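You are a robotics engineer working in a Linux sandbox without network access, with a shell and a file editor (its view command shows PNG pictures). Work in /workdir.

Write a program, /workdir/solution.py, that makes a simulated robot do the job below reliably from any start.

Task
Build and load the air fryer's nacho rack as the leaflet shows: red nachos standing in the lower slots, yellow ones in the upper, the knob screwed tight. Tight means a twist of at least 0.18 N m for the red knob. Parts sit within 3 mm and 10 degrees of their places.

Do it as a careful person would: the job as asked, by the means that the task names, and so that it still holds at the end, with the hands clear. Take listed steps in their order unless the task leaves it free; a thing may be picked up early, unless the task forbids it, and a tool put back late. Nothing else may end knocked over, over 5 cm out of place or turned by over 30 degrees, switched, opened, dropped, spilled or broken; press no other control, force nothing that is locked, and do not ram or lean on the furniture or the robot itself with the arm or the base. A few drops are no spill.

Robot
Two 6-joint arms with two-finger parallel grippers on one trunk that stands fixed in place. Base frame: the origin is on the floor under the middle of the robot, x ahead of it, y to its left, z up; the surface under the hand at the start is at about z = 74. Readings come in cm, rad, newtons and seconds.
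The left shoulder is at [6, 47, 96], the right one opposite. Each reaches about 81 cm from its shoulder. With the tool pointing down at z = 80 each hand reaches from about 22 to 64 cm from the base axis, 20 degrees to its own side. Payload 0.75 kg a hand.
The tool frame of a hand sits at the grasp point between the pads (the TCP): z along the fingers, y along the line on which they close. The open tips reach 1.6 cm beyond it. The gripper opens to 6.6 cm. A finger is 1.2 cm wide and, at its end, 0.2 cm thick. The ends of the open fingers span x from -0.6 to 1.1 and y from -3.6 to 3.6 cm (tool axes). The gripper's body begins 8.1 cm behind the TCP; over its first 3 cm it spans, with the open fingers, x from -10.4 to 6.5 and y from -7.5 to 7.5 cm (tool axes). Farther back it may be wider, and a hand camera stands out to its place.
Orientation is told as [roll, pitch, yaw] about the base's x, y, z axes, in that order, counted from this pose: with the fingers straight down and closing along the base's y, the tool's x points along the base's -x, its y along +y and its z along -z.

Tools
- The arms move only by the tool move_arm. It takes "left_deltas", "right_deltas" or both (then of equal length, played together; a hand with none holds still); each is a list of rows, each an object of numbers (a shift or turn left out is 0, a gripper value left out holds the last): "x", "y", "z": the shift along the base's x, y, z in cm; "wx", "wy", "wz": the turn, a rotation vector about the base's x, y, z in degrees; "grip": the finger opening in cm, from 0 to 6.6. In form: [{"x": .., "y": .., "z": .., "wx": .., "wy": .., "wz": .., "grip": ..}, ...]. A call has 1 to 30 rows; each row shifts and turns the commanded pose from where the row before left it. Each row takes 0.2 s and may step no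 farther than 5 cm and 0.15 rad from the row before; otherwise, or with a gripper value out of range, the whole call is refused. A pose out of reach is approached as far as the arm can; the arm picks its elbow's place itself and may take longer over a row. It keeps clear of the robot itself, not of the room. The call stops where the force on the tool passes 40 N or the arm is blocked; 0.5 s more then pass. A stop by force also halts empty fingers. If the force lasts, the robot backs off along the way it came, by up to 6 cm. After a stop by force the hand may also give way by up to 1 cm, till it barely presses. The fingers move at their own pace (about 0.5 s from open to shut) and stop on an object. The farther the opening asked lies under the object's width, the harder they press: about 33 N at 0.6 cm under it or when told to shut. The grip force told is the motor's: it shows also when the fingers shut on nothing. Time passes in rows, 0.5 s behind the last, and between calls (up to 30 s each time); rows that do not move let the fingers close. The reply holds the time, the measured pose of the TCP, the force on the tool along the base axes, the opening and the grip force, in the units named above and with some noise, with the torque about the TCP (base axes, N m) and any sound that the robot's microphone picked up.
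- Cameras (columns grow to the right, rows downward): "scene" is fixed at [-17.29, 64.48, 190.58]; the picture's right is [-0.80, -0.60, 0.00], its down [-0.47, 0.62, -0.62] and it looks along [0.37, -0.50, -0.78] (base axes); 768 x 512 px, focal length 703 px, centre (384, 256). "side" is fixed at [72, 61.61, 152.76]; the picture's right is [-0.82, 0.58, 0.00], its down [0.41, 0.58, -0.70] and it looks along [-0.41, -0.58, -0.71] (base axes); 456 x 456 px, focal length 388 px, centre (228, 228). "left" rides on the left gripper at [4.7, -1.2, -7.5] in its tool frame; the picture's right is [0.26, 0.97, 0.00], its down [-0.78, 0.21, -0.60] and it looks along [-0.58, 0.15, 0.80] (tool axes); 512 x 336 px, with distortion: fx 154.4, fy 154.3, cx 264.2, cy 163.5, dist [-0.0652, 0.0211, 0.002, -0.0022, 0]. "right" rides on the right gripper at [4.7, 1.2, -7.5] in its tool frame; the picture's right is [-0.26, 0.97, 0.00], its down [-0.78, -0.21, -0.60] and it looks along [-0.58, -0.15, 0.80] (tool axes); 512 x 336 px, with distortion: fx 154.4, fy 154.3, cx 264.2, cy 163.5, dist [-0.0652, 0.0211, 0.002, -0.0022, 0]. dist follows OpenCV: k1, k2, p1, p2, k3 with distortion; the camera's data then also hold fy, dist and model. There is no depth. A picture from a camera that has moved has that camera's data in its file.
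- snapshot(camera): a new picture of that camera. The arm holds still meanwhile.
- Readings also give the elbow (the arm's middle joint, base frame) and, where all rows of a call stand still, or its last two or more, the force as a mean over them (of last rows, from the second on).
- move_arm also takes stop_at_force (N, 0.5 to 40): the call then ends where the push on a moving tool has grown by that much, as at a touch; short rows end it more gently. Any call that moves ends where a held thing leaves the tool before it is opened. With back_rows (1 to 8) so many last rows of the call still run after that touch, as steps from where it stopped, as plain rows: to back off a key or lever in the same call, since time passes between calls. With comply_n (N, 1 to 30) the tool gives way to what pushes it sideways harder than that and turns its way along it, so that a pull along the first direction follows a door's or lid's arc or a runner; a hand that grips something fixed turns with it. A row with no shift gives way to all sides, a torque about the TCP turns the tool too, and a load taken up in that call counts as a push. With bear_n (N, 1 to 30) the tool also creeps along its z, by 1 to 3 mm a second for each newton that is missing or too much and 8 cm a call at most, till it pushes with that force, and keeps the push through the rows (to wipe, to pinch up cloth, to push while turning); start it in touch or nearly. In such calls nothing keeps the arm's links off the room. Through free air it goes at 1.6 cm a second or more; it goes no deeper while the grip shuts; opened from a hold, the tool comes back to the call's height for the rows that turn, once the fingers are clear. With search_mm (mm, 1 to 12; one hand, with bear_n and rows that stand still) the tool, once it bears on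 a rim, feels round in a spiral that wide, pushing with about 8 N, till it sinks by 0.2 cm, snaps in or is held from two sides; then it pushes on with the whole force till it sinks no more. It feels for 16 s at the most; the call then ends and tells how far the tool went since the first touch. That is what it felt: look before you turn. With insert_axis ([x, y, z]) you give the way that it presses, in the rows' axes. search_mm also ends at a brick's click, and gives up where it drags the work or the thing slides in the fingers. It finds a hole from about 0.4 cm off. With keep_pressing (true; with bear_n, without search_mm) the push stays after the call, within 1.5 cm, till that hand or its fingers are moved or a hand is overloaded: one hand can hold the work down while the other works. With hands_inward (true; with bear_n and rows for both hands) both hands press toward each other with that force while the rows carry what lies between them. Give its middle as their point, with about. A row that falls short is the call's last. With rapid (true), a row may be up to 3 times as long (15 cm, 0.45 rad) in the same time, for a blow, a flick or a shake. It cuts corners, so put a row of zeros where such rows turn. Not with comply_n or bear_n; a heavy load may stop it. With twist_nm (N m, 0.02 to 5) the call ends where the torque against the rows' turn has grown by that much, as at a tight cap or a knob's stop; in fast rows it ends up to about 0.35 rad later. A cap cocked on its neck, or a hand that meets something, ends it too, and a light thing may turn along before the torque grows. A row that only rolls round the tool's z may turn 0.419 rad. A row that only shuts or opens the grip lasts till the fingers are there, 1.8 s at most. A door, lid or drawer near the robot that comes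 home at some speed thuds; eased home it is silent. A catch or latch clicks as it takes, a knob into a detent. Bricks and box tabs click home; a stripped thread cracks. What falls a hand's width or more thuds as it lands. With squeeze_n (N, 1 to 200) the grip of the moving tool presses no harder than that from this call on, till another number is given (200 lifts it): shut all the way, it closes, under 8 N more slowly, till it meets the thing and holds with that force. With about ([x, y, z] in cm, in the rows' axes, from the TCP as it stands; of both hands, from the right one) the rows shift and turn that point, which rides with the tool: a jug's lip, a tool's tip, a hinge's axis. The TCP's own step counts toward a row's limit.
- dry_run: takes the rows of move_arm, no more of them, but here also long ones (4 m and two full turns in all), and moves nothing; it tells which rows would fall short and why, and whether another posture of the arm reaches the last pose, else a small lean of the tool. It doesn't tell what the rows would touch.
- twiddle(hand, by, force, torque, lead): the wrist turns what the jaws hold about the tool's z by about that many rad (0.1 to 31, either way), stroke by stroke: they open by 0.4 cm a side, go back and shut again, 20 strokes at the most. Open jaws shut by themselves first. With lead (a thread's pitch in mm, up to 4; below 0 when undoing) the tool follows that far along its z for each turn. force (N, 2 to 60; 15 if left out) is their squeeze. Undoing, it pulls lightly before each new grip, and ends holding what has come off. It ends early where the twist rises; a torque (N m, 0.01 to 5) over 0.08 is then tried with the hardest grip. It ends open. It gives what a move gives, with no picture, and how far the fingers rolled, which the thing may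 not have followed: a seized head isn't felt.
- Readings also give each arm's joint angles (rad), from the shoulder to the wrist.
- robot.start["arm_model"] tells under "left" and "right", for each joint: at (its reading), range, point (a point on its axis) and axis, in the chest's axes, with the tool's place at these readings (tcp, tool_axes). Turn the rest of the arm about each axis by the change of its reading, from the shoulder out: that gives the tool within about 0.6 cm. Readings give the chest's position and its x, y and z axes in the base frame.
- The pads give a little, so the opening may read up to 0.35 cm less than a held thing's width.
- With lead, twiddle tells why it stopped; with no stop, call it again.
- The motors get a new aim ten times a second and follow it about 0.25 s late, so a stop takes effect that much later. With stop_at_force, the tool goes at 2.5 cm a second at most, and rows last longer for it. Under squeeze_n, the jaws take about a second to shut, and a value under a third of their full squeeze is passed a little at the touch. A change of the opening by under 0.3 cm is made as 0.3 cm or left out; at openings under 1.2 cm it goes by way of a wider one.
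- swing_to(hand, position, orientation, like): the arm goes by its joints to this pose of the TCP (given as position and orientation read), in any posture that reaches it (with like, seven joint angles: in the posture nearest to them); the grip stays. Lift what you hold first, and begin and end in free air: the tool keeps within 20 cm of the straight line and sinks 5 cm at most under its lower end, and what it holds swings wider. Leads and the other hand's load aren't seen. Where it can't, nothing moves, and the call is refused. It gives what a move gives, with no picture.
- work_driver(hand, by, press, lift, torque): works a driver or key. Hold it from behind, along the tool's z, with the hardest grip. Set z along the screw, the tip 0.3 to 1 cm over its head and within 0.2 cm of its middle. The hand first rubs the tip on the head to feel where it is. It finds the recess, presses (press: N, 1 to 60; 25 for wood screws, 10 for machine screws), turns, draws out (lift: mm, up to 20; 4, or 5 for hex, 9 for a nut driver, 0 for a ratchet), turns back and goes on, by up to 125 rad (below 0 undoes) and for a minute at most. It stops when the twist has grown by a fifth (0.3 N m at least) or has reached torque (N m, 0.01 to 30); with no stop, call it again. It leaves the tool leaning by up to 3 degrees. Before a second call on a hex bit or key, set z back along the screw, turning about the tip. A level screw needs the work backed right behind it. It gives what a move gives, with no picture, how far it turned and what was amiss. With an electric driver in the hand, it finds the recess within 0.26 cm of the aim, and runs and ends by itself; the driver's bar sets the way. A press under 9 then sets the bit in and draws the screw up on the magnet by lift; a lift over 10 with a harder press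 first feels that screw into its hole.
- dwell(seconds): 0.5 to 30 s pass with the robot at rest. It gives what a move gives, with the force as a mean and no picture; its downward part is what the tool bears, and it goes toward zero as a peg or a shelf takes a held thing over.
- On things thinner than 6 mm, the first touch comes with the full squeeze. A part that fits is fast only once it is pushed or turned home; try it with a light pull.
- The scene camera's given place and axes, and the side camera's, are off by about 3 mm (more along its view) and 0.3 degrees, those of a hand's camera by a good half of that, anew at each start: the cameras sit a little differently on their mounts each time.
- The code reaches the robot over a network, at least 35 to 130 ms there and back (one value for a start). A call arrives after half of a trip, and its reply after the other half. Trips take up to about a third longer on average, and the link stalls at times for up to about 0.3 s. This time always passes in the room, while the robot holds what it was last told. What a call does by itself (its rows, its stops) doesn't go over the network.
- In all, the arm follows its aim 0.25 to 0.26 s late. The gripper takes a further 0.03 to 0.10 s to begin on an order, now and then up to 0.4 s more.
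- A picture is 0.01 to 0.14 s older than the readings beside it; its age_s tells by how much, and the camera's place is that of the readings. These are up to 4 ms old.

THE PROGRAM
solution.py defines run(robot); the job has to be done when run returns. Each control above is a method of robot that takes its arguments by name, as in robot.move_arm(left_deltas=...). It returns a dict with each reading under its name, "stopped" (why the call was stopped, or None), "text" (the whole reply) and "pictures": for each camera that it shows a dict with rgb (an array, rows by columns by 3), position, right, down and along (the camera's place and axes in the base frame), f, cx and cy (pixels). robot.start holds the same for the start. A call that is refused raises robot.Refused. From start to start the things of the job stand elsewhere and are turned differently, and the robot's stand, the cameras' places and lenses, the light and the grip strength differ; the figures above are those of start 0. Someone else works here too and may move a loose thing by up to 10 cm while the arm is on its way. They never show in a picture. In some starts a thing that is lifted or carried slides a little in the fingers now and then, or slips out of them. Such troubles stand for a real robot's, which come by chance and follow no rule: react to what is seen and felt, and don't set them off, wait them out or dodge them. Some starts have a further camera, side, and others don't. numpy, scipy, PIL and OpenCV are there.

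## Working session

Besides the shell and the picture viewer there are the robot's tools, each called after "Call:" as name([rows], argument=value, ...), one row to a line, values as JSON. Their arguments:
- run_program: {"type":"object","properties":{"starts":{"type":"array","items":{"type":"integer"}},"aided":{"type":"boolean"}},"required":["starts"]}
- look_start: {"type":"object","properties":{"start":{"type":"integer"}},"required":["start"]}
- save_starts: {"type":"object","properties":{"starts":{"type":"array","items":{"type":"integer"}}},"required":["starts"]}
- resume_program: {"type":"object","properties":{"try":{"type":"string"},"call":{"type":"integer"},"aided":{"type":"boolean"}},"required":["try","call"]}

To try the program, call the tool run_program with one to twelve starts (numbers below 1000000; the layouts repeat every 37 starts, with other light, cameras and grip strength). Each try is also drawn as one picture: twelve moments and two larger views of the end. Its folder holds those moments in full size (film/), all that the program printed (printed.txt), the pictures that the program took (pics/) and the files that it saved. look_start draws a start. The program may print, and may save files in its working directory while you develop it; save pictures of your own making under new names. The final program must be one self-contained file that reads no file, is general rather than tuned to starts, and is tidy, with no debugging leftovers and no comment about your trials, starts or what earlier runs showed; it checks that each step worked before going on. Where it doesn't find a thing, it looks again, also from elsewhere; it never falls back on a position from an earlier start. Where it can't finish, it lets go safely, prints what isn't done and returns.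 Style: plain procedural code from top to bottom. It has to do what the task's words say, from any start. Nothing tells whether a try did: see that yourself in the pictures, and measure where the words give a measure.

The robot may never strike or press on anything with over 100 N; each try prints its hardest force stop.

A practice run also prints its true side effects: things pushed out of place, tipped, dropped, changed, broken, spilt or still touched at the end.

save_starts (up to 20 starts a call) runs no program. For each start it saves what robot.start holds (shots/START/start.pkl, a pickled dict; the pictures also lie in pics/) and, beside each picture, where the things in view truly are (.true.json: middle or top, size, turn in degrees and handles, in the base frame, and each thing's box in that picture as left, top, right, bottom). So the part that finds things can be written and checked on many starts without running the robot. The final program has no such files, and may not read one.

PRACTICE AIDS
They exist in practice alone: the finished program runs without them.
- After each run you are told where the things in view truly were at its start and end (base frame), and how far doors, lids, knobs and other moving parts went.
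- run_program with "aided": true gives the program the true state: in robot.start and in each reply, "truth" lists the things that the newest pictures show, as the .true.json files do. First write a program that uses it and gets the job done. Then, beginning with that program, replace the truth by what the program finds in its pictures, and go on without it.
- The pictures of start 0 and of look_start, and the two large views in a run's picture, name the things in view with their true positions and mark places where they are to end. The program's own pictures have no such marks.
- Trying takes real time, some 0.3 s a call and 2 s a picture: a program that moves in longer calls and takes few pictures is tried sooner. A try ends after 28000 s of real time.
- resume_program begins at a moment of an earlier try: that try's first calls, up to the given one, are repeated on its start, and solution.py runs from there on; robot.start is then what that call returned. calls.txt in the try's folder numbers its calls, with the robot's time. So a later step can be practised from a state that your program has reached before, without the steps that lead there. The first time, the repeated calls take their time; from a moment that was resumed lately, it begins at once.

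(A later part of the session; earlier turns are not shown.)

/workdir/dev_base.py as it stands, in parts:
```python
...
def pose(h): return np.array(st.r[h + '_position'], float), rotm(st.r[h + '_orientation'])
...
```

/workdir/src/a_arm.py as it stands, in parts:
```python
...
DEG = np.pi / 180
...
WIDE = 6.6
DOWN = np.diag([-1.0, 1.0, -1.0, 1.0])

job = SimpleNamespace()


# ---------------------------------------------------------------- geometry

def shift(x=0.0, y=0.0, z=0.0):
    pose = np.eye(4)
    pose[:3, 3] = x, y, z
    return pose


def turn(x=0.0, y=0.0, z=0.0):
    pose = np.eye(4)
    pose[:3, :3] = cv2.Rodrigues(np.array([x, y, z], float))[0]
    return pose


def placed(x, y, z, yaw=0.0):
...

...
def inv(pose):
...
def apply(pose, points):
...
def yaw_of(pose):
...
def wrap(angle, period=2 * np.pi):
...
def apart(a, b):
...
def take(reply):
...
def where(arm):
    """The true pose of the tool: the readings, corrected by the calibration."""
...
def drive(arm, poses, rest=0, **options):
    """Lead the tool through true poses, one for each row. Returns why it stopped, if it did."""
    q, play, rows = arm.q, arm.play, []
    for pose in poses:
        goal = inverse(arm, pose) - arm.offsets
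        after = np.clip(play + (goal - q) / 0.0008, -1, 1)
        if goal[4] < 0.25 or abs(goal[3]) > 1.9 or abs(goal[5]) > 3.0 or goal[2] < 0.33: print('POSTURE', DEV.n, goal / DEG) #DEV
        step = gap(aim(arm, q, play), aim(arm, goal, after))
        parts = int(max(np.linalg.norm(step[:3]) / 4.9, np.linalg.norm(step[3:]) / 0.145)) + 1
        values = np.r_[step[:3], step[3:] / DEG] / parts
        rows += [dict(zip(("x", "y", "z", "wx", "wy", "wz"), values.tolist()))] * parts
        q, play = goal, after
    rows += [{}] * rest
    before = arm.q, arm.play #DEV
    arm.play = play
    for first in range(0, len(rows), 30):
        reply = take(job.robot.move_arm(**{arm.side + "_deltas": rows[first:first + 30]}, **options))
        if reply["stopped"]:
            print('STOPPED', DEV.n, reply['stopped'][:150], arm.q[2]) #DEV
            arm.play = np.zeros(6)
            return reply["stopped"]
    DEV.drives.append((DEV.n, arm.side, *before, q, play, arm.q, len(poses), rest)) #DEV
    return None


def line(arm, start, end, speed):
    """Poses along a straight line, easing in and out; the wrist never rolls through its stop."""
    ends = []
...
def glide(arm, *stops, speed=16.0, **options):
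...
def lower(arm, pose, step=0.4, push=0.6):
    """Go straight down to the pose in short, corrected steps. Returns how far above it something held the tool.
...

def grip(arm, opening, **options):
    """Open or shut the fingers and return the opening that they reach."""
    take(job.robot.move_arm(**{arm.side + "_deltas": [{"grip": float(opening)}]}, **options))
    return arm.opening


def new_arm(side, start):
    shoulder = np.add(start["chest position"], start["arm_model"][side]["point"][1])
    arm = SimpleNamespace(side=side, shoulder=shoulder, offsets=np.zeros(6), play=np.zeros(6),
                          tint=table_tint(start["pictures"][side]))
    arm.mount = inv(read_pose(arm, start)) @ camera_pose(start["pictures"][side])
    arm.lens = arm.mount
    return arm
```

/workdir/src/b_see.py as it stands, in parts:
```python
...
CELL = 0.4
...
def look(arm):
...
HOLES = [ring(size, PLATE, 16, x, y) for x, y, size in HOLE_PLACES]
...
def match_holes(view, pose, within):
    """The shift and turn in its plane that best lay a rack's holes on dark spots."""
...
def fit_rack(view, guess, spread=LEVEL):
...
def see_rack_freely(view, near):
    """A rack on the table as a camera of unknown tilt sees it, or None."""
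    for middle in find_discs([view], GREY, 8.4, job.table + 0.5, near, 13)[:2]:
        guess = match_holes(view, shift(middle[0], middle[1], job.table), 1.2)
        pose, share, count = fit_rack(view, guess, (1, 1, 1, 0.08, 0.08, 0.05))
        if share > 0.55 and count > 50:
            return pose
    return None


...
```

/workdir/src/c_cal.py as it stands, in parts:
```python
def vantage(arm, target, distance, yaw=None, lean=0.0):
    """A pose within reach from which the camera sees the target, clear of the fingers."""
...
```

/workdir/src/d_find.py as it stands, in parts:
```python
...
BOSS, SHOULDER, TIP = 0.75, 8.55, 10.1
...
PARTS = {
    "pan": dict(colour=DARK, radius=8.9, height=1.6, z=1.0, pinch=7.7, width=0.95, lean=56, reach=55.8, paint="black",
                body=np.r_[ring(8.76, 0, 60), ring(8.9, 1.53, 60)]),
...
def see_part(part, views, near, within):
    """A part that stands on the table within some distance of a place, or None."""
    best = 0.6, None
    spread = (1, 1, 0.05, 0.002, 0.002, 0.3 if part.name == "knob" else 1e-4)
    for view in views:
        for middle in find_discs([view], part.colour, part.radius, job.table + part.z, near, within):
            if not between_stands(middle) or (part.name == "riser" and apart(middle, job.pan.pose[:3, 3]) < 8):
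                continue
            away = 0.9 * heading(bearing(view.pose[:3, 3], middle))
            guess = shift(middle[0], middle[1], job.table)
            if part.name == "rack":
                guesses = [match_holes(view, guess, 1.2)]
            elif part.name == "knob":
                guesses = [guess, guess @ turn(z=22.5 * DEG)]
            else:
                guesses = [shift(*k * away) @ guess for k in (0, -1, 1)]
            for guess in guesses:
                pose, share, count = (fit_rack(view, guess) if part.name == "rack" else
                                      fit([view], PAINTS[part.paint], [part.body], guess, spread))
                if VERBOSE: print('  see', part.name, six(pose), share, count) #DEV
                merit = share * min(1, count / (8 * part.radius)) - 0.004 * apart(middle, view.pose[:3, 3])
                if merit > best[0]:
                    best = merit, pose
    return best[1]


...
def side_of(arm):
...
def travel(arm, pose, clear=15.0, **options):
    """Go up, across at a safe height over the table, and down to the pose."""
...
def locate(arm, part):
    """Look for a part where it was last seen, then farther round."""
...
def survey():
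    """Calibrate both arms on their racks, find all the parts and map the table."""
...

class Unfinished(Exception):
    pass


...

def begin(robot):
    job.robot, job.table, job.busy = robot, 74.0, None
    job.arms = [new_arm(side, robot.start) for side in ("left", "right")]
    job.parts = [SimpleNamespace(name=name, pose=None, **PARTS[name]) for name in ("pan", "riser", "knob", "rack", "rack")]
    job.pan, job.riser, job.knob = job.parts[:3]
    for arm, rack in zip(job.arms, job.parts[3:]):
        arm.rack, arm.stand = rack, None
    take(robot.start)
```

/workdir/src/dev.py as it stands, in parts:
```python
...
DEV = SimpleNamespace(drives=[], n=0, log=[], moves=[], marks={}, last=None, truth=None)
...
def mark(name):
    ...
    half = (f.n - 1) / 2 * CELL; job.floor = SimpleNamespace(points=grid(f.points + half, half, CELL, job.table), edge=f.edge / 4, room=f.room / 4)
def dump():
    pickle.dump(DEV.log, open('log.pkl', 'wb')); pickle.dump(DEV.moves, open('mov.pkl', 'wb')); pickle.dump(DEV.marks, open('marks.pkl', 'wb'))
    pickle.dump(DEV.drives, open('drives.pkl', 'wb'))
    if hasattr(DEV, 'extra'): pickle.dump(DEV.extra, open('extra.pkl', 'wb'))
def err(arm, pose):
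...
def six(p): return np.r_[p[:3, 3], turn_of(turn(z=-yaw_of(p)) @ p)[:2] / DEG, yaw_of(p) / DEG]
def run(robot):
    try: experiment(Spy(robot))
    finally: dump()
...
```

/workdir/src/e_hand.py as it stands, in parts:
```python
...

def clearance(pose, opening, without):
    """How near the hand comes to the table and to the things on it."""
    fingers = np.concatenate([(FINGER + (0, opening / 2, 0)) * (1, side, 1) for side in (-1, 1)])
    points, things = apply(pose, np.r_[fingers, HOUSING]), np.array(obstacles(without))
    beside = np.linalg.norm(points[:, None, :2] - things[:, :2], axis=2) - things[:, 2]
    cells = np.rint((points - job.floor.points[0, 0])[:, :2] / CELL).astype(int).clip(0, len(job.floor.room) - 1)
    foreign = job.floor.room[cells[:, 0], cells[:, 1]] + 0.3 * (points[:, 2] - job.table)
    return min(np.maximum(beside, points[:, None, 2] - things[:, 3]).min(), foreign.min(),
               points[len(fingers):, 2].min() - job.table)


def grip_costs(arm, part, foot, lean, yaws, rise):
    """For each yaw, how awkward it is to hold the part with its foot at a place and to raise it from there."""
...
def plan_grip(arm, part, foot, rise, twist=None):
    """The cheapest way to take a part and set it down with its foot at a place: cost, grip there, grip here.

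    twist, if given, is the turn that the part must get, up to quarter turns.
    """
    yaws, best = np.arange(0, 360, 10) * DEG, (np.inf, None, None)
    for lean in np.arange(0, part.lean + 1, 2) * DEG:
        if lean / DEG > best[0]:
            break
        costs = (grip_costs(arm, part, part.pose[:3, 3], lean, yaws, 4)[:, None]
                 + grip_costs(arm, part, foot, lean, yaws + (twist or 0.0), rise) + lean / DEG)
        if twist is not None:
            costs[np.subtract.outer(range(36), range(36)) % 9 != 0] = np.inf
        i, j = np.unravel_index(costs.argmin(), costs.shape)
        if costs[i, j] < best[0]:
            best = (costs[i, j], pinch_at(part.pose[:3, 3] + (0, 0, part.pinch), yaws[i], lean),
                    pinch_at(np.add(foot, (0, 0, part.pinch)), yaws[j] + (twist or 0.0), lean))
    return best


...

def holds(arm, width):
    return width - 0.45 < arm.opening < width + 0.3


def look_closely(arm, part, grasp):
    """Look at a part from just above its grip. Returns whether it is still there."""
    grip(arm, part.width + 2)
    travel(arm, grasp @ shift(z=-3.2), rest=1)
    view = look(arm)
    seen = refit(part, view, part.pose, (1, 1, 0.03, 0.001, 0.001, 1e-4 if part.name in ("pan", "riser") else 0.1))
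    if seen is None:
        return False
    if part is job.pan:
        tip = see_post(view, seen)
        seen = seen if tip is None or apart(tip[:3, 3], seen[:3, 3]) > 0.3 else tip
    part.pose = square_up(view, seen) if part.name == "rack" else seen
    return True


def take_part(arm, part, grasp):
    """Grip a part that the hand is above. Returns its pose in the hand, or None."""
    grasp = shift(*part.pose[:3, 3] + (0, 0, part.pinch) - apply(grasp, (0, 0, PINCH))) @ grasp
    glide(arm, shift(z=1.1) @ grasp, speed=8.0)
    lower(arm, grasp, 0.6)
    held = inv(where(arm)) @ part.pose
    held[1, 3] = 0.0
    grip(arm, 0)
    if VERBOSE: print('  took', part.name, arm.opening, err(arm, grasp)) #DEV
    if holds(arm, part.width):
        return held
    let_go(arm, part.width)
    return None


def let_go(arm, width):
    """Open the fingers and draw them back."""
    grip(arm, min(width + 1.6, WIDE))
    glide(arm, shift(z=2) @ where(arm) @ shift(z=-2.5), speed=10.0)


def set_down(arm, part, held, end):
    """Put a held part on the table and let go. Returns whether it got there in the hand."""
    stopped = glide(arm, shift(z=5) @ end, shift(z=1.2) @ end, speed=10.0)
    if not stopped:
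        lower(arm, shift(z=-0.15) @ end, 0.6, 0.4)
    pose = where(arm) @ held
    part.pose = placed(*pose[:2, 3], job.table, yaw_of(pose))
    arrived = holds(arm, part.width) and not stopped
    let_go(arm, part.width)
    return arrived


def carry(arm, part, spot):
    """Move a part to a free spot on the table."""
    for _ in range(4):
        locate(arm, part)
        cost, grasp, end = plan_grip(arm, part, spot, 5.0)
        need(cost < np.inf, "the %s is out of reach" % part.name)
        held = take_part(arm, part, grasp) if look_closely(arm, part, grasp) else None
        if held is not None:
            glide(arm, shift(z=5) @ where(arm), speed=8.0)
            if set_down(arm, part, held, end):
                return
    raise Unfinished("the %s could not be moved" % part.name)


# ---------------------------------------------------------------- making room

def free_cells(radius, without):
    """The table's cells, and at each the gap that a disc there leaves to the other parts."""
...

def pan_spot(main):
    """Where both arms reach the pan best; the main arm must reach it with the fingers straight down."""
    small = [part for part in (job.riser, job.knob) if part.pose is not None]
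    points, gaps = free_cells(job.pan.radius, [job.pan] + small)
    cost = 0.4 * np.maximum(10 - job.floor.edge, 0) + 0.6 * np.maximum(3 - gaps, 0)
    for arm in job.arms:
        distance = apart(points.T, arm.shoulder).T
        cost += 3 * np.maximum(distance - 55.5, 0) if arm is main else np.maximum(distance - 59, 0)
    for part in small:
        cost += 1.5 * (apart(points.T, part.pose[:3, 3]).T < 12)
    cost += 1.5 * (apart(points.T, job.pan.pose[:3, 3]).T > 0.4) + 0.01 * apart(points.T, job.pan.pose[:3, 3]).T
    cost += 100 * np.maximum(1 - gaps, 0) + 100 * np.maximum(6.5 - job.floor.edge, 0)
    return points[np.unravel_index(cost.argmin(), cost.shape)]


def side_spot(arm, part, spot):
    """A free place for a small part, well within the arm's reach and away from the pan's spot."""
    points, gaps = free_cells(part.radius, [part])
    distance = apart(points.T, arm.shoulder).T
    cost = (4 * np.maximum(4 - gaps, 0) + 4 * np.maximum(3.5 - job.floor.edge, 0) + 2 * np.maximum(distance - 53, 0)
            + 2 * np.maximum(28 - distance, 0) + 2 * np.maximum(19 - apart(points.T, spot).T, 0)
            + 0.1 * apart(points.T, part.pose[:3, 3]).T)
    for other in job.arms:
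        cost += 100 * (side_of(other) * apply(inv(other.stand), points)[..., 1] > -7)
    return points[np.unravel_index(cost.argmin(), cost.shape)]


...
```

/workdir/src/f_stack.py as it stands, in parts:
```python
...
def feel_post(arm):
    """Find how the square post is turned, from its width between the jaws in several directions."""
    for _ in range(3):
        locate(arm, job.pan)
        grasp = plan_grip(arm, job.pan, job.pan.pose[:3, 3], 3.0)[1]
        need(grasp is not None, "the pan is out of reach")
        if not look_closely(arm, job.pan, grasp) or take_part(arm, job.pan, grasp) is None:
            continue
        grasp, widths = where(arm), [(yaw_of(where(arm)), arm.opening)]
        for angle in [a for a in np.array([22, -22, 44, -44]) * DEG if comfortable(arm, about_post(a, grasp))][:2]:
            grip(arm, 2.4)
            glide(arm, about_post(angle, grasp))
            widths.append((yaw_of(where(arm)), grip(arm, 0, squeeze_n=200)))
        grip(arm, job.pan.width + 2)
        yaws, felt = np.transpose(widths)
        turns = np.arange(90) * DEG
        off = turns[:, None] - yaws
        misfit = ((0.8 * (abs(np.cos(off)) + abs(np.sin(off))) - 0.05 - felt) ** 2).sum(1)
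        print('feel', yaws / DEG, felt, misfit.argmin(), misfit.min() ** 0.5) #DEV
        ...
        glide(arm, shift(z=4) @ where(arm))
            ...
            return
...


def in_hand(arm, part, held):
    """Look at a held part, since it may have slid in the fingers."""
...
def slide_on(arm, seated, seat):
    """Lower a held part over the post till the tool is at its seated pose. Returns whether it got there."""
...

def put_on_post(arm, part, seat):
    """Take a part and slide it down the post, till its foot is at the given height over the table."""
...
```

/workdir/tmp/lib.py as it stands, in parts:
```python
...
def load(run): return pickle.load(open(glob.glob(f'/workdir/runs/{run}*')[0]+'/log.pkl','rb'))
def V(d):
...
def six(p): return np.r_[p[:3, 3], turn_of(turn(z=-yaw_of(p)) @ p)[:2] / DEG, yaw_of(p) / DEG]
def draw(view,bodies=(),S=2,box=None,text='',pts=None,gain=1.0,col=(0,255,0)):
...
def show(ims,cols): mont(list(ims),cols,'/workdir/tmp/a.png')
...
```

Call:
run_program(starts=[0], aided=true)

```text
start 0: the program crashed; ended at 458 s after 307 calls; force stops 5, the hardest at 46 N; side effects: nr rack1 is still touched; picture: runs/021_start0/film.png
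truly, at the start (base frame, cm): black drip pan middle [47.0, -3.0, 79.1], turned -90.0 degrees; round slotted rack middle [45.4, 17.8, 75.0], turned -90.0 degrees; round slotted rack middle [46.2, -24.8, 75.0], turned 82.0 degrees; black riser middle [29.5, -22.1, 75.8], turned -97.0 degrees; red chilli nacho middle [28.4, 35.7, 77.5], turned -88.0 degrees; red chilli nacho middle [34.6, 35.9, 77.5], turned -88.0 degrees; red chilli nacho middle [37.7, 36.0, 77.5], turned -88.0 degrees; red chilli nacho middle [47.0, 36.4, 77.5], turned -88.0 degrees; red chilli nacho middle [40.3, -40.7, 77.5], turned -92.0 degrees; red chilli nacho middle [49.6, -40.9, 77.5], turned -92.0 degrees; red chilli nacho middle [52.7, -41.0, 77.5], turned -92.0 degrees; red chilli nacho middle [58.9, -41.2, 77.5], turned -92.0 degrees; yellow corn nacho middle [31.5, 35.8, 77.5], turned -88.0 degrees; yellow corn nacho middle [40.8, 36.2, 77.5], turned -88.0 degrees; yellow corn nacho middle [43.9, 36.3, 77.5], turned -88.0 degrees; yellow corn nacho middle [50.1, 36.5, 77.5], turned -88.0 degrees
truly, at the end (base frame, cm): black drip pan middle [37.8, 1.0, 79.1], turned -80.0 degrees; round slotted rack middle [45.5, 18.0, 75.0], turned -90.0 degrees; round slotted rack middle [50.6, -25.0, 79.3], turned 124.0 degrees; black riser middle [29.5, -22.1, 75.8], turned -97.0 degrees; red chilli nacho middle [28.4, 35.7, 77.5], turned -88.0 degrees; red chilli nacho middle [34.6, 35.9, 77.5], turned -88.0 degrees; red chilli nacho middle [37.7, 36.0, 77.5], turned -88.0 degrees; red chilli nacho middle [47.0, 36.4, 77.5], turned -88.0 degrees; red chilli nacho middle [40.3, -40.7, 77.5], turned -92.0 degrees; red chilli nacho middle [49.6, -40.9, 77.5], turned -92.0 degrees; red chilli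 nacho middle [52.7, -41.0, 77.5], turned -92.0 degrees; red chilli nacho middle [58.9, -41.2, 77.5], turned -92.0 degrees; yellow corn nacho middle [31.5, 35.8, 77.5], turned -88.0 degrees; yellow corn nacho middle [40.8, 36.2, 77.5], turned -88.0 degrees; yellow corn nacho middle [43.9, 36.3, 77.5], turned -88.0 degrees; yellow corn nacho middle [50.1, 36.5, 77.5], turned -88.0 degrees
7  0.09]
  lower 277 1.02 [ 0.2  1.  11.   0.   0.1 -0.2] [13.4 20.4 -2.7] 2.34
  lower 278 0.65 [ 0.5  1.3  4.8  0.4 -0.3 -0. ] [13.8 19.5 -2.4] 2.34
  lower 279 0.15 [-0.5 -0.   4.3  0.1 -0.1  0.3] [-0.1  0.   2.3] 2.34
  lower 280 0.43 [-0.3 -0.2  0.2  0.1  0.2  0.1] [1.3 4.6 5.8] 2.34
  lower 281 0.4 [ 0.1 -0.4 13.6  0.   0.2 -0.1] [-1.6 -2.   6. ] 2.34
  lower 282 0.4 [ 1.2 -0.3  8.9  0.2 -0.2 -0.2] [2.1 3.  6.2] 2.34
  lower 283 0.4 [ 0.3 -0.8  2.9 -0.4 -0.  -0.2] [ -8.1 -13.5   2.1] 2.34
  lower 284 0.29 [ 0.2 -0.6  1.  -0.4  0.1 -0.1] [-1.3 -5.   5. ] 2.34
  lower 285 0.49 [ 0.2  0.8 -3.   0.1  0.   0.1] [2.2 0.3 5.7] 2.34
  lower 286 0.3 [-0.2  0.9  5.4  0.3 -0.1 -0. ] [0.6 0.  6.1] 2.34
  lower 287 0.3 [-0.7  0.1  3.7  0.2 -0.1  0. ] [2.3 3.7 5.9] 2.34
  lower 288 0.3 [-0.9 -0.5  0.7 -0.1 -0.   0.2] [ -8.2 -13.2   3.2] 2.34
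  lower 289 0.07 [-0.5 -0.2 -0.4 -0.2  0.2  0.1] [-12.2 -19.2   1.7] 2.34
  lower 290 0.9 [ 0.2  0.2 66.6  0.1 -0.   0.1] [ 2.1  4.1 18.3] 2.34
wiggle 290 0.6 0.15 [ 0.2  0.2 66.6  0.1 -0.   0.1]
  lower 292 0.9 [ 1.5  0.7 65.2  0.8 -0.5  0.4] [-0.6  0.  20.5] 2.34
wiggle 292 0.6 0.25 [ 1.5  0.7 65.2  0.8 -0.5  0.4]
  lower 294 0.9 [ 1.8  1.8 61.3  0.6 -0.5  0.4] [ 1.1 -0.7 21.7] 2.34
wiggle 294 0.6 0.35 [ 1.8  1.8 61.3  0.6 -0.5  0.4]
  lower 296 0.15 [-4.8  5.  56.7  0.6  0.1  0.7] [-12.9 -10.1  14.3] 2.34
  lower 297 0.15 [-4.7  4.9 56.7  0.6  0.1  0.8] [ 1.4 16.1 18. ] 2.34
  lower 298 0.15 [-4.7  4.9 56.7  0.6  0.1  0.8] [-7.6  7.  16.6] 2.34
  lower 299 0.15 [-4.3  4.7 57.   0.6  0.   0.5] [ 1.8 25.1 19.8] 2.34
wiggle 299 0.6 None [-4.3  4.7 57.   0.6  0.   0.5]
  lower 303 0.6 [-0.5  0.2  7.  -0.2  0.   0.2] [-9.9 -3.8  3.7] 2.34
  lower 304 0.6 [-0.4  0.4  1.9  0.5 -0.1 -0.2] [2.5 1.1 4.5] 2.34
  lower 305 0.19 [-1.7 -0.7 -2.1 -0.3  0.7 -0.1] [-14.4  -7.4   3.3] 2.34
Traceback (most recent call last):
  File "solution.py", line 1118, in run
    try: experiment(Spy(robot))
         ~~~~~~~~~~^^^^^^^^^^^^
  File "solution.py", line 1131, in experiment
    put_on_post(main, main.rack, BOSS); mark('rack')
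    ~~~~~~~~~~~^^^^^^^^^^^^^^^^^^^^^^^
  File "solution.py", line 1070, in put_on_post
    raise Unfinished("the %s did not go on the post" % part.name)
<run_path>.Unfinished: the rack did not go on the post
```

```bash
cd /workdir && grep -v '  see ' runs/021_start0/printed.txt | cut -c1-170 | head -75
```

```text
agree [-3.46 16.85]
MARK survey 49 t 86.4
pan spot [35.51 -0.13 74.  ] [np.float64(55.6), np.float64(55.4)] right
STOPPED 61 stopped in row 2 (right hand): the force on the tool passed its limit at 40 N (the readings are from after the stop); the commanded pose is now the me 0.813584
STOPPED 76 stopped in row 3 (right hand): the force on the tool passed its limit at 40 N (the readings are from after the stop); the commanded pose is now the me 0.872542
MARK pan 96 t 140.7
  refit pan [35.72 -0.24 73.91 -0.01 -0.   10.43] 0.69 90
  post [35.7  -0.2  73.91 -0.01 -0.   10.43] 0.7 14
  lower 103 0.6 [ 0.5 -0.6  4.1 -0.3  0.1  0.3] [-10.1 -15.3   0.9] 2.96
  lower 104 0.41 [-0.3  0.4  0.2  0.2 -0.1 -0.2] [2.4 3.  4.8] 2.96
  took pan 1.07 [-1.2  0.7 -0.6  0.3 -0.1 -0.2]
feel [59.76 81.37 37.76] [1.07 0.91 1.04] 5 0.017486946242851194
  refit pan [35.76 -0.18 73.88 -0.01 -0.    5.  ] 0.71 95
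  post [35.76 -0.13 73.88 -0.01 -0.    5.  ] 0.65 13
[{'name': 'black drip pan', 'centre': [36.0, -1.1, 79.1], 'size': [18.0, 18.0, 10.1], 'yaw': -83.0, 'tilt': 0, 'foot_top_z': [74.0, 84.1]}]
  refit rack [ 46.42 -23.82  74.06  -0.    -0.    -7.01] 0.9 228
  square [np.float64(0.55), np.float64(0.2)]
put rack right 31.7 [ 46.42 -23.82  76.68   0.     0.    30.  ] [35.76 -0.13 77.25  0.    0.   42.01]
  lower 123 0.15 [-0.9 -0.   8.   0.2  0.1 -0.2] [-11.4  -5.3   4. ] 4.45
  lower 124 0.6 [ 0.7 -0.1  2.5 -0.1 -0.  -0.1] [-10.5  -5.    3.2] 4.45
  lower 125 0.25 [ 0.2  1.1  0.   0.2 -0.1  0.3] [ 0.7 -0.4  3.7] 4.45
  lower 126 0.03 [-0.1  0.8 -1.   0.1 -0.1 -0.1] [3.7 2.5 3.8] 4.42
  took rack 2.34 [-0.6  0.1 -1.2 -0.   0.1 -0.1]
STOPPED 129 stopped in row 1 (right hand): the held thing left the tool; the commanded pose is now the measured one 1.3684167333922945
  refit rack [ 46.45 -24.03  78.68   1.17   1.85  -6.86] 0.08 18
  lower 131 0.15 [ 5.6 -7.1 35.7 -0.8 -0.2 -0.5] [ -9.1 -21.1   3.8] 0.0
  lower 132 0.15 [ 3.8 -0.8 35.   0.2 -0.1 -0.1] [ -4.8 -14.4   3.7] 0.0
  lower 133 0.9 [ 0.5  2.  28.7  0.3 -0.4 -0.3] [6.1 1.3 5.6] 0.0
  lower 134 0.9 [-2.3  1.6 18.6  0.4  0.  -0.1] [5.6 3.4 5.1] 0.0
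  lower 135 0.15 [-2.4  1.4 18.3 -0.1  0.3  0.4] [ -7.3 -14.8   4.5] 0.0
  lower 136 0.24 [-1.9  1.9 18.2  0.3 -0.1  0.5] [ 6.7  9.  14.6] 0.0
  lower 137 0.15 [-2.2  1.4 18.3 -0.2  0.2  0.1] [-11.4 -15.6   9.2] 0.0
  lower 138 0.9 [-1.5  2.3 18.1  0.3 -0.1  0.5] [-4.9 -2.3 24.3] 0.0
wiggle 138 0.6 0.15 [-1.5  2.3 18.1  0.3 -0.1  0.5]
  lower 140 0.15 [-1.3  2.6 18.1  0.4 -0.   0.4] [-16.8 -19.9  18.7] 0.0
  lower 141 0.15 [-1.3  2.4 18.1  0.3  0.1  0.5] [-5.6  0.4 21.5] 0.0
  lower 142 0.18 [-1.   2.5 18.2  0.4 -0.3  0.5] [-0.6  7.7 24.2] 0.0
  lower 143 0.15 [-1.3  2.1 18.2  0.2 -0.1 -0.6] [-12.7  -8.9  19.2] 0.0
wiggle 143 0.6 0.25 [-1.3  2.1 18.2  0.2 -0.1 -0.6]
  lower 145 0.9 [-0.6  2.4 18.6  0.6 -0.1  0.1] [-3.1  5.7 33.8] 0.0
wiggle 145 0.6 0.35 [-0.6  2.4 18.6  0.6 -0.1  0.1]
STOPPED 147 stopped in row 2 (right hand): the force on the tool passed its limit at 40 N (the readings are from after the stop); the commanded pose is now the me 0.82096
wiggle 147 0.6 None [ 0.1  2.3 18.3  0.5 -0.3  1. ]
  lower 151 0.6 [-0.6  1.1  5.6 -0.1 -0.1 -0.2] [2.7 1.5 3.8] 0.0
  lower 152 0.56 [-0.4 -0.2 -0.2  0.3  0.1 -0.1] [2.5 1.4 4.4] 0.0
  refit rack [ 52.45 -22.31  74.05   0.    -0.01  -1.72] 0.9 224
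  square [np.float64(0.7), np.float64(0.25)]
put rack right 31.9 [ 52.45 -22.31  76.67   0.     0.    30.  ] [35.76 -0.13 77.25  0.    0.   36.72]
  lower 161 0.6 [ 0.4  1.1  5.  -0.1 -0.1 -0.3] [-12.1  -7.3   3.7] 4.39
  lower 162 0.5 [-0.1  0.8  0.7  0.3 -0.  -0.2] [2.8 2.6 4.2] 4.39
  took rack 2.34 [-0.3  0.7  0.3  0.3 -0.  -0.2]
  refit rack [35.96 -0.42 85.95 -0.89 -1.09  5.58] 0.65 174
  in hand [ 0.09  0.02  0.07  0.26 -0.52  0.11]
  lower 167 0.5 [-0.   0.4 13.7 -0.1 -0.2 -0.1] [1.6 3.9 2.9] 2.34
  lower 168 0.5 [ 0.1  0.7 10.3  0.3  0.2 -0. ] [1.1 3.1 2.9] 2.34
  lower 169 0.5 [ 0.6 -0.8  4.5 -0.1 -0.3 -0.1] [2.1 2.7 2.5] 2.34
  lower 170 0.45 [-0.2  0.5  1.   0.1  0.1  0.3] [3.9 4.3 7.1] 2.34
  lower 171 0.1 [-0.3  0.5  1.   0.2  0.1 -0.1] [ -8.2 -11.9   2.4] 2.34
  lower 172 0.1 [-0.3  0.7  1.  -0.1 -0.3  0.2] [4.  6.6 9.3] 2.34
  lower 173 0.1 [ 0.1  0.6  0.7  0.3  0.2 -0.1] [-7.6 -9.6  2.7] 2.34
  lower 174 0.4 [ 0.2  0.6 16.2  0.3  0.1 -0.1] [-0.8  0.2 10.5] 2.34
  lower 175 0.4 [ 0.7  1.3 16.1  0.4 -0.2 -0.2] [-0.2  0.5 13.1] 2.34
wiggle 175 8.700000000000001 0.15 [ 0.7  1.3 16.1  0.4 -0.2 -0.2]
  lower 177 0.4 [ 1.6  1.1 15.4  0.6  0.1 -0.1] [-10.4 -14.8   7.7] 2.34
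  lower 178 0.4 [ 1.6  1.1 15.4  0.3 -0.4  0.1] [-3.4 -5.1 15. ] 2.34
wiggle 178 8.700000000000001 0.25 [ 1.6  1.1 15.4  0.3 -0.4  0.1]
  lower 180 0.4 [ 1.5  0.3 15.   0.4 -0.3 -0.1] [ 0.5  0.6 16.1] 2.34
  lower 181 0.4 [ 1.6  0.4 15.   0.3 -0.2  0.2] [-4.  -9.8 16.7] 2.34
wiggle 181 8.700000000000001 0.35 [ 1.6  0.4 15.   0.3 -0.2  0.2]
  lower 183 0.4 [ 0.7  0.6 13.   0.2 -0.1  0.3] [ 4.2  5.6 23.6] 2.37
  lower 184 0.4 [ 0.8  0.6 12.7  0.2 -0.1 -0.1] [-1.8 -5.7 22.4] 2.37
wiggle 184 8.700000000000001 None [ 0.8  0.6 12.7  0.2 -0.1 -0.1]
  lower 188 0.6 [-0.2 -1.   5.6 -0.1  0.1  0.2] [-14.   -7.3   2.1] 2.34
  lower 189 0.56 [-0.   0.5  1.4 -0.1  0.1 -0.3] [-11.9  -7.5   2.9] 2.34
  lower 190 0.14 [-0.   1.  -0.1  0.1 -0.2  0.3] [5.7 2.7 2.7] 2.34
```

```bash
cd /workdir && cat > tmp/t17.py <<'E'
exec(open('/workdir/tmp/lib.py').read())
L=load(sys.argv[1]); ims=[]
def tr(d,n):
    T=d['truth']; T=T['things'] if isinstance(T,dict) else T
    return [(t['centre'],t['yaw'],t['tilt']) for t in T if n in t['name']]
for i,d in enumerate(L):
    if d['n']<100: continue
    v=V(d); arm=job.arms[1]
    if d['tag'].startswith('in_hand'):
        g=match_holes(v,shift(*apply(v.tool,(0,0,2.62))),0.6); r,sh,c=fit_rack(v,g,(.3,.3,.3,.05,.05,.1))
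        print(d['n'],'hand',six(r),round(sh,2),'pan',job.pan.pose[:3,3],tr(d,'rack')[-1:],tr(d,'pan'))
        ims.append(draw(v,[apply(r,h) for h in HOLES],S=1.1,text=str(d['n'])))
    else: print(d['n'],d['tag'][:12],tr(d,'rack')[-1:],tr(d,'pan'))
show(ims[:4],2)
E
python3 tmp/t17.py 021; python3 tmp/mv.py 021 58 63;  python3 tmp/mv.py 021 127 130; python3 tmp/mv.py 021 61 61 v | head -8
```

```text
101 look_closely [([46.2, -24.8, 75.0], 82.0, 0)] [([36.0, -1.1, 79.1], -82.0, 0)]
116 look_closely [([46.2, -24.8, 75.0], 82.0, 0)] [([36.0, -1.1, 79.1], -83.0, 0)]
118 locate<put_o [([46.2, -24.8, 75.0], 82.0, 0)] [([36.0, -1.1, 79.1], -83.0, 0)]
121 look_closely [([46.2, -24.8, 75.0], 82.0, 0)] [([36.0, -1.1, 79.1], -83.0, 0)]
130 hand [ 46.13 -23.81  78.33  -1.4   -1.06 -15.32] 0.08 pan [35.76 -0.13 73.88] [([46.2, -25.2, 75.0], 84.0, 0)] [([36.0, -1.1, 79.1], -83.0, 0)]
156 locate<put_o [([52.3, -23.5, 75.0], 87.0, 0)] [([35.0, 0.4, 79.1], -85.0, 0)]
159 look_closely [([52.3, -23.5, 75.0], 87.0, 0)] [([35.0, 0.4, 79.1], -85.0, 0)]
166 hand [ 36.5   -0.39  85.82  -1.26   1.48 -16.06] 0.16 pan [35.76 -0.13 73.88] [([36.3, -1.2, 86.9], 94.0, 1)] [([35.0, 0.4, 79.1], -85.0, 0)]
194 locate<put_o [([51.7, -23.7, 75.0], 92.0, 0)] [([35.0, 0.4, 79.1], -85.0, 0)]
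197 look_closely [([51.7, -23.7, 75.0], 92.0, 0)] [([35.0, 0.4, 79.1], -85.0, 0)]
204 hand [ 36.15  -0.3   85.87  -0.04  -0.33 -15.15] 0.12 pan [35.76 -0.13 73.88] [([36.3, -1.2, 86.9], 94.0, 1)] [([35.0, 0.4, 79.1], -85.0, 0)]
265 locate<put_o [([50.9, -24.9, 75.0], 119.0, 0)] [([36.8, 2.7, 79.1], -84.0, 0)]
268 look_closely [([50.9, -24.9, 75.0], 119.0, 0)] [([36.8, 2.7, 79.1], -84.0, 0)]
276 hand [ 36.42   0.    85.86   0.29  -0.47 -19.44] 0.16 pan [35.76 -0.13 73.88] [([36.4, -1.3, 86.9], -176.0, 0)] [([36.8, 2.7, 79.1], -84.0, 0)]
58 move_ r 1 [-0.09  0.24 -0.07  0.76  0.2  -0.1 ] -> [46.94 -3.48 82.28] F [3.4 3.4 4.4] 2.99 
59 move_ r 1 [0 0 0 0 0 0] -> [46.93 -3.47 82.11] F [7.1 6.1 7.9] 1.09 
60 move_ r 5 [ 0.46  0.34  7.94  1.85 -2.03 -0.31] -> [46.44 -3.94 83.67] F [ 12.5  14.1 -19. ] 1.09 
61 move_ r 11 [-10.92   1.83  -2.98   0.43  -0.36  10.41] -> [46.11 -4.11 83.2 ] F [-14.1 -14.6  -5. ] 1.09 stopped in row 2 (right hand): the force
62 move_ r 1 [0 0 0 0 0 0] -> [46.19 -4.04 83.22] F [-1.9 -1.1 -1.4] 2.57 
63 move_ r 3 [-0.12 -0.41  5.87  0.92 -1.01 -0.31] -> [46.02 -4.4  87.46] F [-0.8 -0.7 -7.4] 2.57 
127 move_ r 1 [0 0 0 0 0 0] -> [ 46.28 -25.12  76.49] F [-2.1  0.   4.5] 2.34 
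128 move_ r 4 [ 0.92  0.48  6.02  1.31 -2.54 -0.1 ] -> [ 46.31 -25.32  80.44] F [-1.3  0.3 -8.1] 2.42 
129 move_ r 19 [-10.64  23.76   5.95  -1.02   1.18  11.72] -> [ 46.4  -25.27  80.95] F [1.1 1.3 0.1] 0.0 stopped in row 1 (right hand): the held 
61 move_ r 11 [-10.92   1.83  -2.98   0.43  -0.36  10.41] -> [46.11 -4.11 83.2 ] F [-14.1 -14.6  -5. ] 1.09 stopped in row 2 (right hand): the force on the tool passed its limit at 40 N (the readings are from after the stop); the commanded pose is now the measured one
[[-0.71  0.   -0.19 -0.08  0.07  0.75]
 [-1.03  0.23  0.31  0.26 -0.15  1.  ]
 [-1.65  0.36  0.51  0.41 -0.25  1.55]
 [-2.07  0.44  0.65  0.49 -0.36  1.97]
 [-2.05  0.43  0.66  0.47 -0.39  1.98]
 [-1.6   0.33  0.52  0.35 -0.34  1.54]
 [-0.98  0.2   0.33  0.22 -0.22  0.9 ]
```

View /workdir/tmp/a.png

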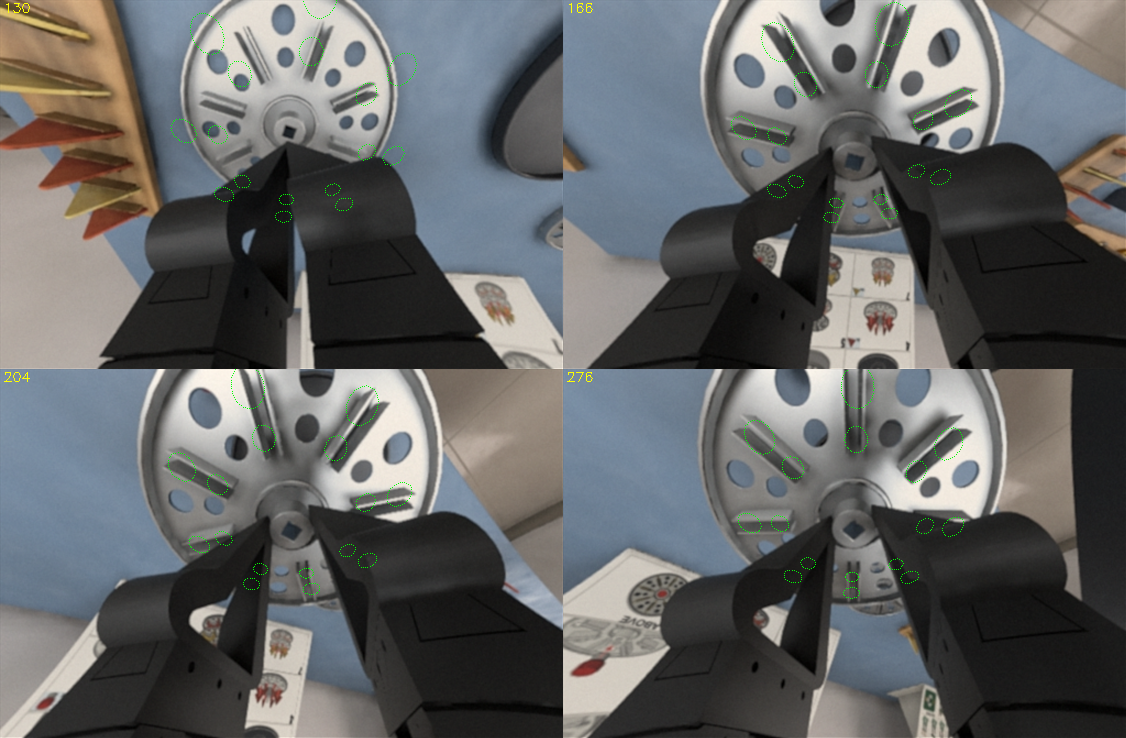

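```bash
cd /workdir
python3 - <<'E'
s=open('src/a_arm.py').read()
s=s.replace('''job = SimpleNamespace()

''','''job = SimpleNamespace()


class Unfinished(Exception):
    """The job cannot go on."""


class Dropped(Exception):
    """A held thing has left the fingers."""


def need(condition, message):
    if not condition:
        raise Unfinished(message)

''',1)
s=s.replace('''            arm.play = np.zeros(6)
            return reply["stopped"]
''','''            arm.play = np.zeros(6)
        if arm.holding and arm.opening < 0.4 * arm.holding:
            print('DROPPED', DEV.n, arm.holding, where(arm)[:3, 3]) #DEV
            arm.holding = 0.0
            raise Dropped()
        if reply["stopped"]:
            return reply["stopped"]
''')
s=s.replace('''def grip(arm, opening, **options):
    """Open or shut the fingers and return the opening that they reach."""
    take(job.robot.move_arm(**{arm.side + "_deltas": [{"grip": float(opening)}]}, **options))
    return arm.opening
''','''def open_to(arm, opening):
    arm.holding = 0.0
    if abs(arm.opening - opening) > 0.15:
        take(job.robot.move_arm(**{arm.side + "_deltas": [{"grip": float(opening)}]}))


def shut_on(arm, width):
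    """Shut the fingers. Returns whether they hold a thing of about that width."""
    take(job.robot.move_arm(**{arm.side + "_deltas": [{"grip": 0.0}]}))
    arm.holding = width if max(width - 0.45, 0.4 * width) < arm.opening < width + 0.3 else 0.0
    return arm.holding > 0
''')
s=s.replace("offsets=np.zeros(6), play=np.zeros(6),","offsets=np.zeros(6), play=np.zeros(6), holding=0.0,")
open('src/a_arm.py','w').write(s)

s=open('src/d_find.py').read()
a=s.index('class Unfinished'); b=s.index('def begin')
s=s[:a]+s[b:]
s=s.replace("reach=55.8","reach=56.3")
s=s.replace('''                guesses = [match_holes(view, guess, 1.2)]''','''                guesses = [match_holes(view, guess, 1.2) @ turn(z=yaw) for yaw in (0, 22.5 * DEG)]''')
open('src/d_find.py','w').write(s)
s=open('src/b_see.py').read()
s=s.replace('''        pose, share, count = fit_rack(view, guess, (1, 1, 1, 0.08, 0.08, 0.05))
        if share > 0.55 and count > 50:
            return pose
''','''        for yaw in (0, 22.5 * DEG):
            pose, share, count = fit_rack(view, guess @ turn(z=yaw), (1, 1, 1, 0.08, 0.08, 0.05))
            if share > 0.55 and count > 50:
                return pose
''')
open('src/b_see.py','w').write(s)

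s=open('src/e_hand.py').read()
a=s.index('def holds'); b=s.index('def look_closely')
s=s[:a]+s[b:]
s=s.replace("    grip(arm, part.width + 2)\n","    open_to(arm, part.width + 2)\n")
s=s.replace('''    grip(arm, 0)
    if VERBOSE: print('  took', part.name, arm.opening, err(arm, grasp)) #DEV
    if holds(arm, part.width):
        return held
''','''    if shut_on(arm, part.width):
        if VERBOSE: print('  took', part.name, arm.opening, err(arm, grasp)) #DEV
        return held
''')
s=s.replace("    grip(arm, min(width + 1.6, WIDE))\n","    open_to(arm, min(width + 1.6, WIDE))\n")
s=s.replace("grip_costs(arm, part, part.pose[:3, 3], lean, yaws, 4)","grip_costs(arm, part, part.pose[:3, 3], lean, yaws, min(rise, 4))")
a=s.index('def set_down'); b=s.index('# ---------------------------------------------------------------- making room')
s=s[:a]+'''def set_down(arm, part, held, end):
    """Put a held part on the table and let go."""
    travel(arm, shift(z=1.5) @ end, 12.0, speed=12.0)
    lower(arm, shift(z=-0.15) @ end, 0.6, 0.4)
    pose = where(arm) @ held
    part.pose = placed(*pose[:2, 3], job.table, yaw_of(pose))
    let_go(arm, part.width)


def carry(arm, part, spot):
    """Move a small part to a free spot on the table."""
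    for _ in range(4):
        locate(arm, part)
        cost, grasp, end = plan_grip(arm, part, spot, 5.0)
        need(cost < np.inf, "the %s is out of reach" % part.name)
        held = take_part(arm, part, grasp) if look_closely(arm, part, grasp) else None
        if held is not None:
            try:
                return set_down(arm, part, held, end)
            except Dropped:
                part.pose = shift(*where(arm)[:2, 3], job.table)
    raise Unfinished("the %s could not be moved" % part.name)


'''+s[b:]
a=s.index('def pan_spot'); b=s.index('def side_spot')
s=s[:a]+'''def pan_route(main):
    """Straight legs along which the pan slides to where both arms reach it, the main arm straight from above."""
    small = [part for part in (job.riser, job.knob) if part.pose is not None]
    points, gaps = free_cells(job.pan.radius, [job.pan] + small)
    gaps = np.minimum(gaps, job.floor.edge - 5.7)
    cost = 0.4 * np.maximum(10 - job.floor.edge, 0) + 0.6 * np.maximum(3 - gaps, 0)
    for arm in job.arms:
        distance = apart(points.T, arm.shoulder).T
        cost += 3 * np.maximum(distance - 55.0, 0) if arm is main else np.maximum(distance - 59, 0)
    for part in small:
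        cost += 1.5 * (apart(points.T, part.pose[:3, 3]).T < 12)
    route, ends = [job.pan.pose[:3, 3]], points[gaps > 0.8]
    for _ in range(3):
        ways = route[-1] + (ends - route[-1]) * np.linspace(0, 1, 30)[:, None, None]
        open_way = at_cells(gaps, ways).min(0) >= min(0.8, at_cells(gaps, route[-1]) - 0.2)
        gains = np.where(open_way, at_cells(cost, route[-1]) - at_cells(cost, ends), 0) - 0.02 * apart(ends.T, route[-1])
        if len(ends) == 0 or gains.max() < 1.5:
            break
        route.append(ends[gains.argmax()])
    return route


'''+s[b:]
s=s.replace('''    cells = np.rint((points - job.floor.points[0, 0])[:, :2] / CELL).astype(int).clip(0, len(job.floor.room) - 1)
    foreign = job.floor.room[cells[:, 0], cells[:, 1]] + 0.3''','''    foreign = at_cells(job.floor.room, points) + 0.3''')
s=s.replace('''def clearance(''','''def at_cells(field, points):
    """The values that a map of the table has under the points."""
    cells = np.rint((points - job.floor.points[0, 0]) / CELL).astype(int).clip(0, len(field) - 1)
    return field[cells[..., 0], cells[..., 1]]


def clearance(''')
a=s.index('def side_spot'); 
s=s[:a]+'''def side_spot(arm, part, way):
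    """A free place for a small part, well within the arm's reach and away from the pan's way."""
    points, gaps = free_cells(part.radius, [part])
    distance = apart(points.T, arm.shoulder).T
    cost = (4 * np.maximum(4 - gaps, 0) + 4 * np.maximum(3.5 - job.floor.edge, 0) + 2 * np.maximum(distance - 53, 0)
            + 2 * np.maximum(28 - distance, 0) + 0.1 * apart(points.T, part.pose[:3, 3]).T
            + 2 * np.maximum(17 - np.min([apart(points.T, point).T for point in way], 0), 0))
    for other in job.arms:
        cost += 100 * (side_of(other) * apply(inv(other.stand), points)[..., 1] > -7)
    return points[np.unravel_index(cost.argmin(), cost.shape)]


def nearer_arm(pose):
    return min(job.arms, key=lambda arm: apart(arm.shoulder, pose[:3, 3]))


def slide_pan(spot):
    """Slide the pan by its post, straight to a spot: it is too heavy to lift."""
    arm = min(job.arms, key=lambda arm: plan_grip(arm, job.pan, spot, 0.0)[0])
    expected = job.pan.pose[:3, 3]
    locate(arm, job.pan)
    cost, grasp, end = plan_grip(arm, job.pan, spot, 0.0)
    need(cost < np.inf, "the pan is out of reach")
    if apart(expected, job.pan.pose[:3, 3]) > 2 or not look_closely(arm, job.pan, grasp):
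        return
    held = take_part(arm, job.pan, grasp)
    if held is not None:
        print('slide', arm.side, six(grasp @ DOWN), six(end @ DOWN)) #DEV
        try:
            glide(arm, shift(z=where(arm)[2, 3] - end[2, 3]) @ end, speed=7.0, rest=1)
        except Dropped:
            pass
        if VERBOSE: print('  slid', err(arm, end), arm.force, arm.opening) #DEV
        pose = where(arm) @ held
        job.pan.pose = placed(*pose[:2, 3], job.table, yaw_of(pose))
        let_go(arm, job.pan.width)


def bring_pan(main):
    """Move the pan to where the arms reach it, and the small parts out of its way."""
    for _ in range(6):
        route = pan_route(main)
        print('pan route', np.array(route)[:, :2].tolist(), [round(apart(a.shoulder, route[-1]), 1) for a in job.arms], main.side) #DEV
        if len(route) == 1:
            return
        way = np.concatenate([np.linspace(a, b, 12) for a, b in zip(route, route[1:])])
        for part in (job.knob, job.riser):
            if part.pose is not None and apart(way[2:].T, part.pose[:3, 3]).min() < 11.5:
                arm = nearer_arm(part.pose)
                carry(arm, part, side_spot(arm, part, way))
        slide_pan(route[1])


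'''
s=s.replace("np.array(route)[:, :2].tolist()","np.array(route)[:, :2].round(1).tolist()").replace("[round(apart(a.shoulder, route[-1]), 1) for a in job.arms]","np.array([apart(a.shoulder, route[-1]) for a in job.arms])")
open('src/e_hand.py','w').write(s)

s=open('src/f_stack.py').read()
s=s.replace("grip(arm, 2.4)","open_to(arm, 2.4)").replace("            widths.append((yaw_of(where(arm)), grip(arm, 0, squeeze_n=200)))","            shut_on(arm, job.pan.width)\n            widths.append((yaw_of(where(arm)), arm.opening))").replace("grip(arm, job.pan.width + 2)","open_to(arm, job.pan.width + 2)")
s=s.replace("job.pan.pose[:3, 3], 3.0)[1]","job.pan.pose[:3, 3], 0.0)[1]")
a=s.index('def put_on_post')
s=s[:a]+'''def try_on_post(arm, part, seat):
    """Take a part and slide it down the post, till its foot is at the given height. Returns whether it got there."""
    locate(arm, part)
    foot, rise = job.pan.pose[:3, 3] + (0, 0, seat), TIP + 2.0 - seat
    grasp = plan_grip(arm, part, foot, rise)[1]
    need(grasp is not None, "the %s is out of reach" % part.name)
    if not look_closely(arm, part, grasp):
        return False
    twist = yaw_of(job.pan.pose) - yaw_of(part.pose) if part.name == "rack" else None
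    cost, grasp, end = plan_grip(arm, part, foot, rise, twist)
    print('put', part.name, arm.side, round(cost, 1), six(grasp @ DOWN), six(end @ DOWN)) #DEV
    held = take_part(arm, part, grasp)
    if held is None:
        return False
    grasp = where(arm)
    travel(arm, shift(z=rise) @ end, rest=1, speed=14.0)
    held = in_hand(arm, part, held)
    yaw = yaw_of(where(arm) @ held)
    if twist is not None:
        yaw += wrap(yaw_of(job.pan.pose) - yaw, 90 * DEG)
    if slide_on(arm, placed(*foot, yaw) @ inv(held), seat):
        let_go(arm, part.width)
        return True
    glide(arm, shift(z=rise) @ end, speed=5.0)
    set_down(arm, part, held, grasp)
    return False


def put_on_post(arm, part, seat):
    for _ in range(4):
        if seat == BOSS:
            feel_post(arm)
        else:
            see_stack(arm)
        try:
            if try_on_post(arm, part, seat):
                part.pose, job.pan.height = None, seat + part.height
                return
        except Dropped:
            part.pose = shift(*where(arm)[:2, 3], job.table)
    raise Unfinished("the %s did not go on the post" % part.name)


def see_stack(arm):
    """Find the topmost rack on the post."""
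    travel(arm, vantage(arm, job.pan.pose[:3, 3] + (0, 0, BOSS), 20), 14.0, rest=1)
    view = look(arm)
    pose, share, count = fit_rack(view, match_holes(view, job.pan.pose @ shift(z=BOSS), 1.2), (1, 1, 0.1, 0.02, 0.02, 0.3))
    print('stack', six(pose), share, count, six(job.pan.pose)) #DEV
    job.pan.pose = placed(*pose[:2, 3], job.table, yaw_of(job.pan.pose))
    job.tier = pose


'''
open('src/f_stack.py','w').write(s)
E
cat > tmp/e3.py <<'E'
def experiment(robot):
    global VERBOSE
    begin(robot); survey(); mark('survey')
    main = job.main = nearer_arm(job.knob.pose)
    VERBOSE = True
    bring_pan(main); mark('pan')
    put_on_post(main, main.rack, BOSS); mark('rack')
    put_on_post(nearer_arm(job.riser.pose), job.riser, BOSS + 2.1); mark('riser')
    see_stack(main)
E
sed -i 's/^    try: experiment(Spy(robot))$/    try: experiment(Spy(robot))\n    except Unfinished as e: print("UNFINISHED", e)/' src/dev.py
sed -i 's/^def run(robot):$/import builtins\nOUT = []\ndef print(*a):\n    line = " ".join(str(x) for x in a); OUT.append(line)\n    if line.startswith(("UNFIN", "DROP", "STOP", "!")): builtins.print(line[:160])\ndef run(robot):/; s/^def dump():$/def dump():\n    open("out.txt", "w").write("\\n".join(OUT) + "\\n")/' src/dev.py
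./mk.sh tmp/e3.py
```

```text
(no output)
```

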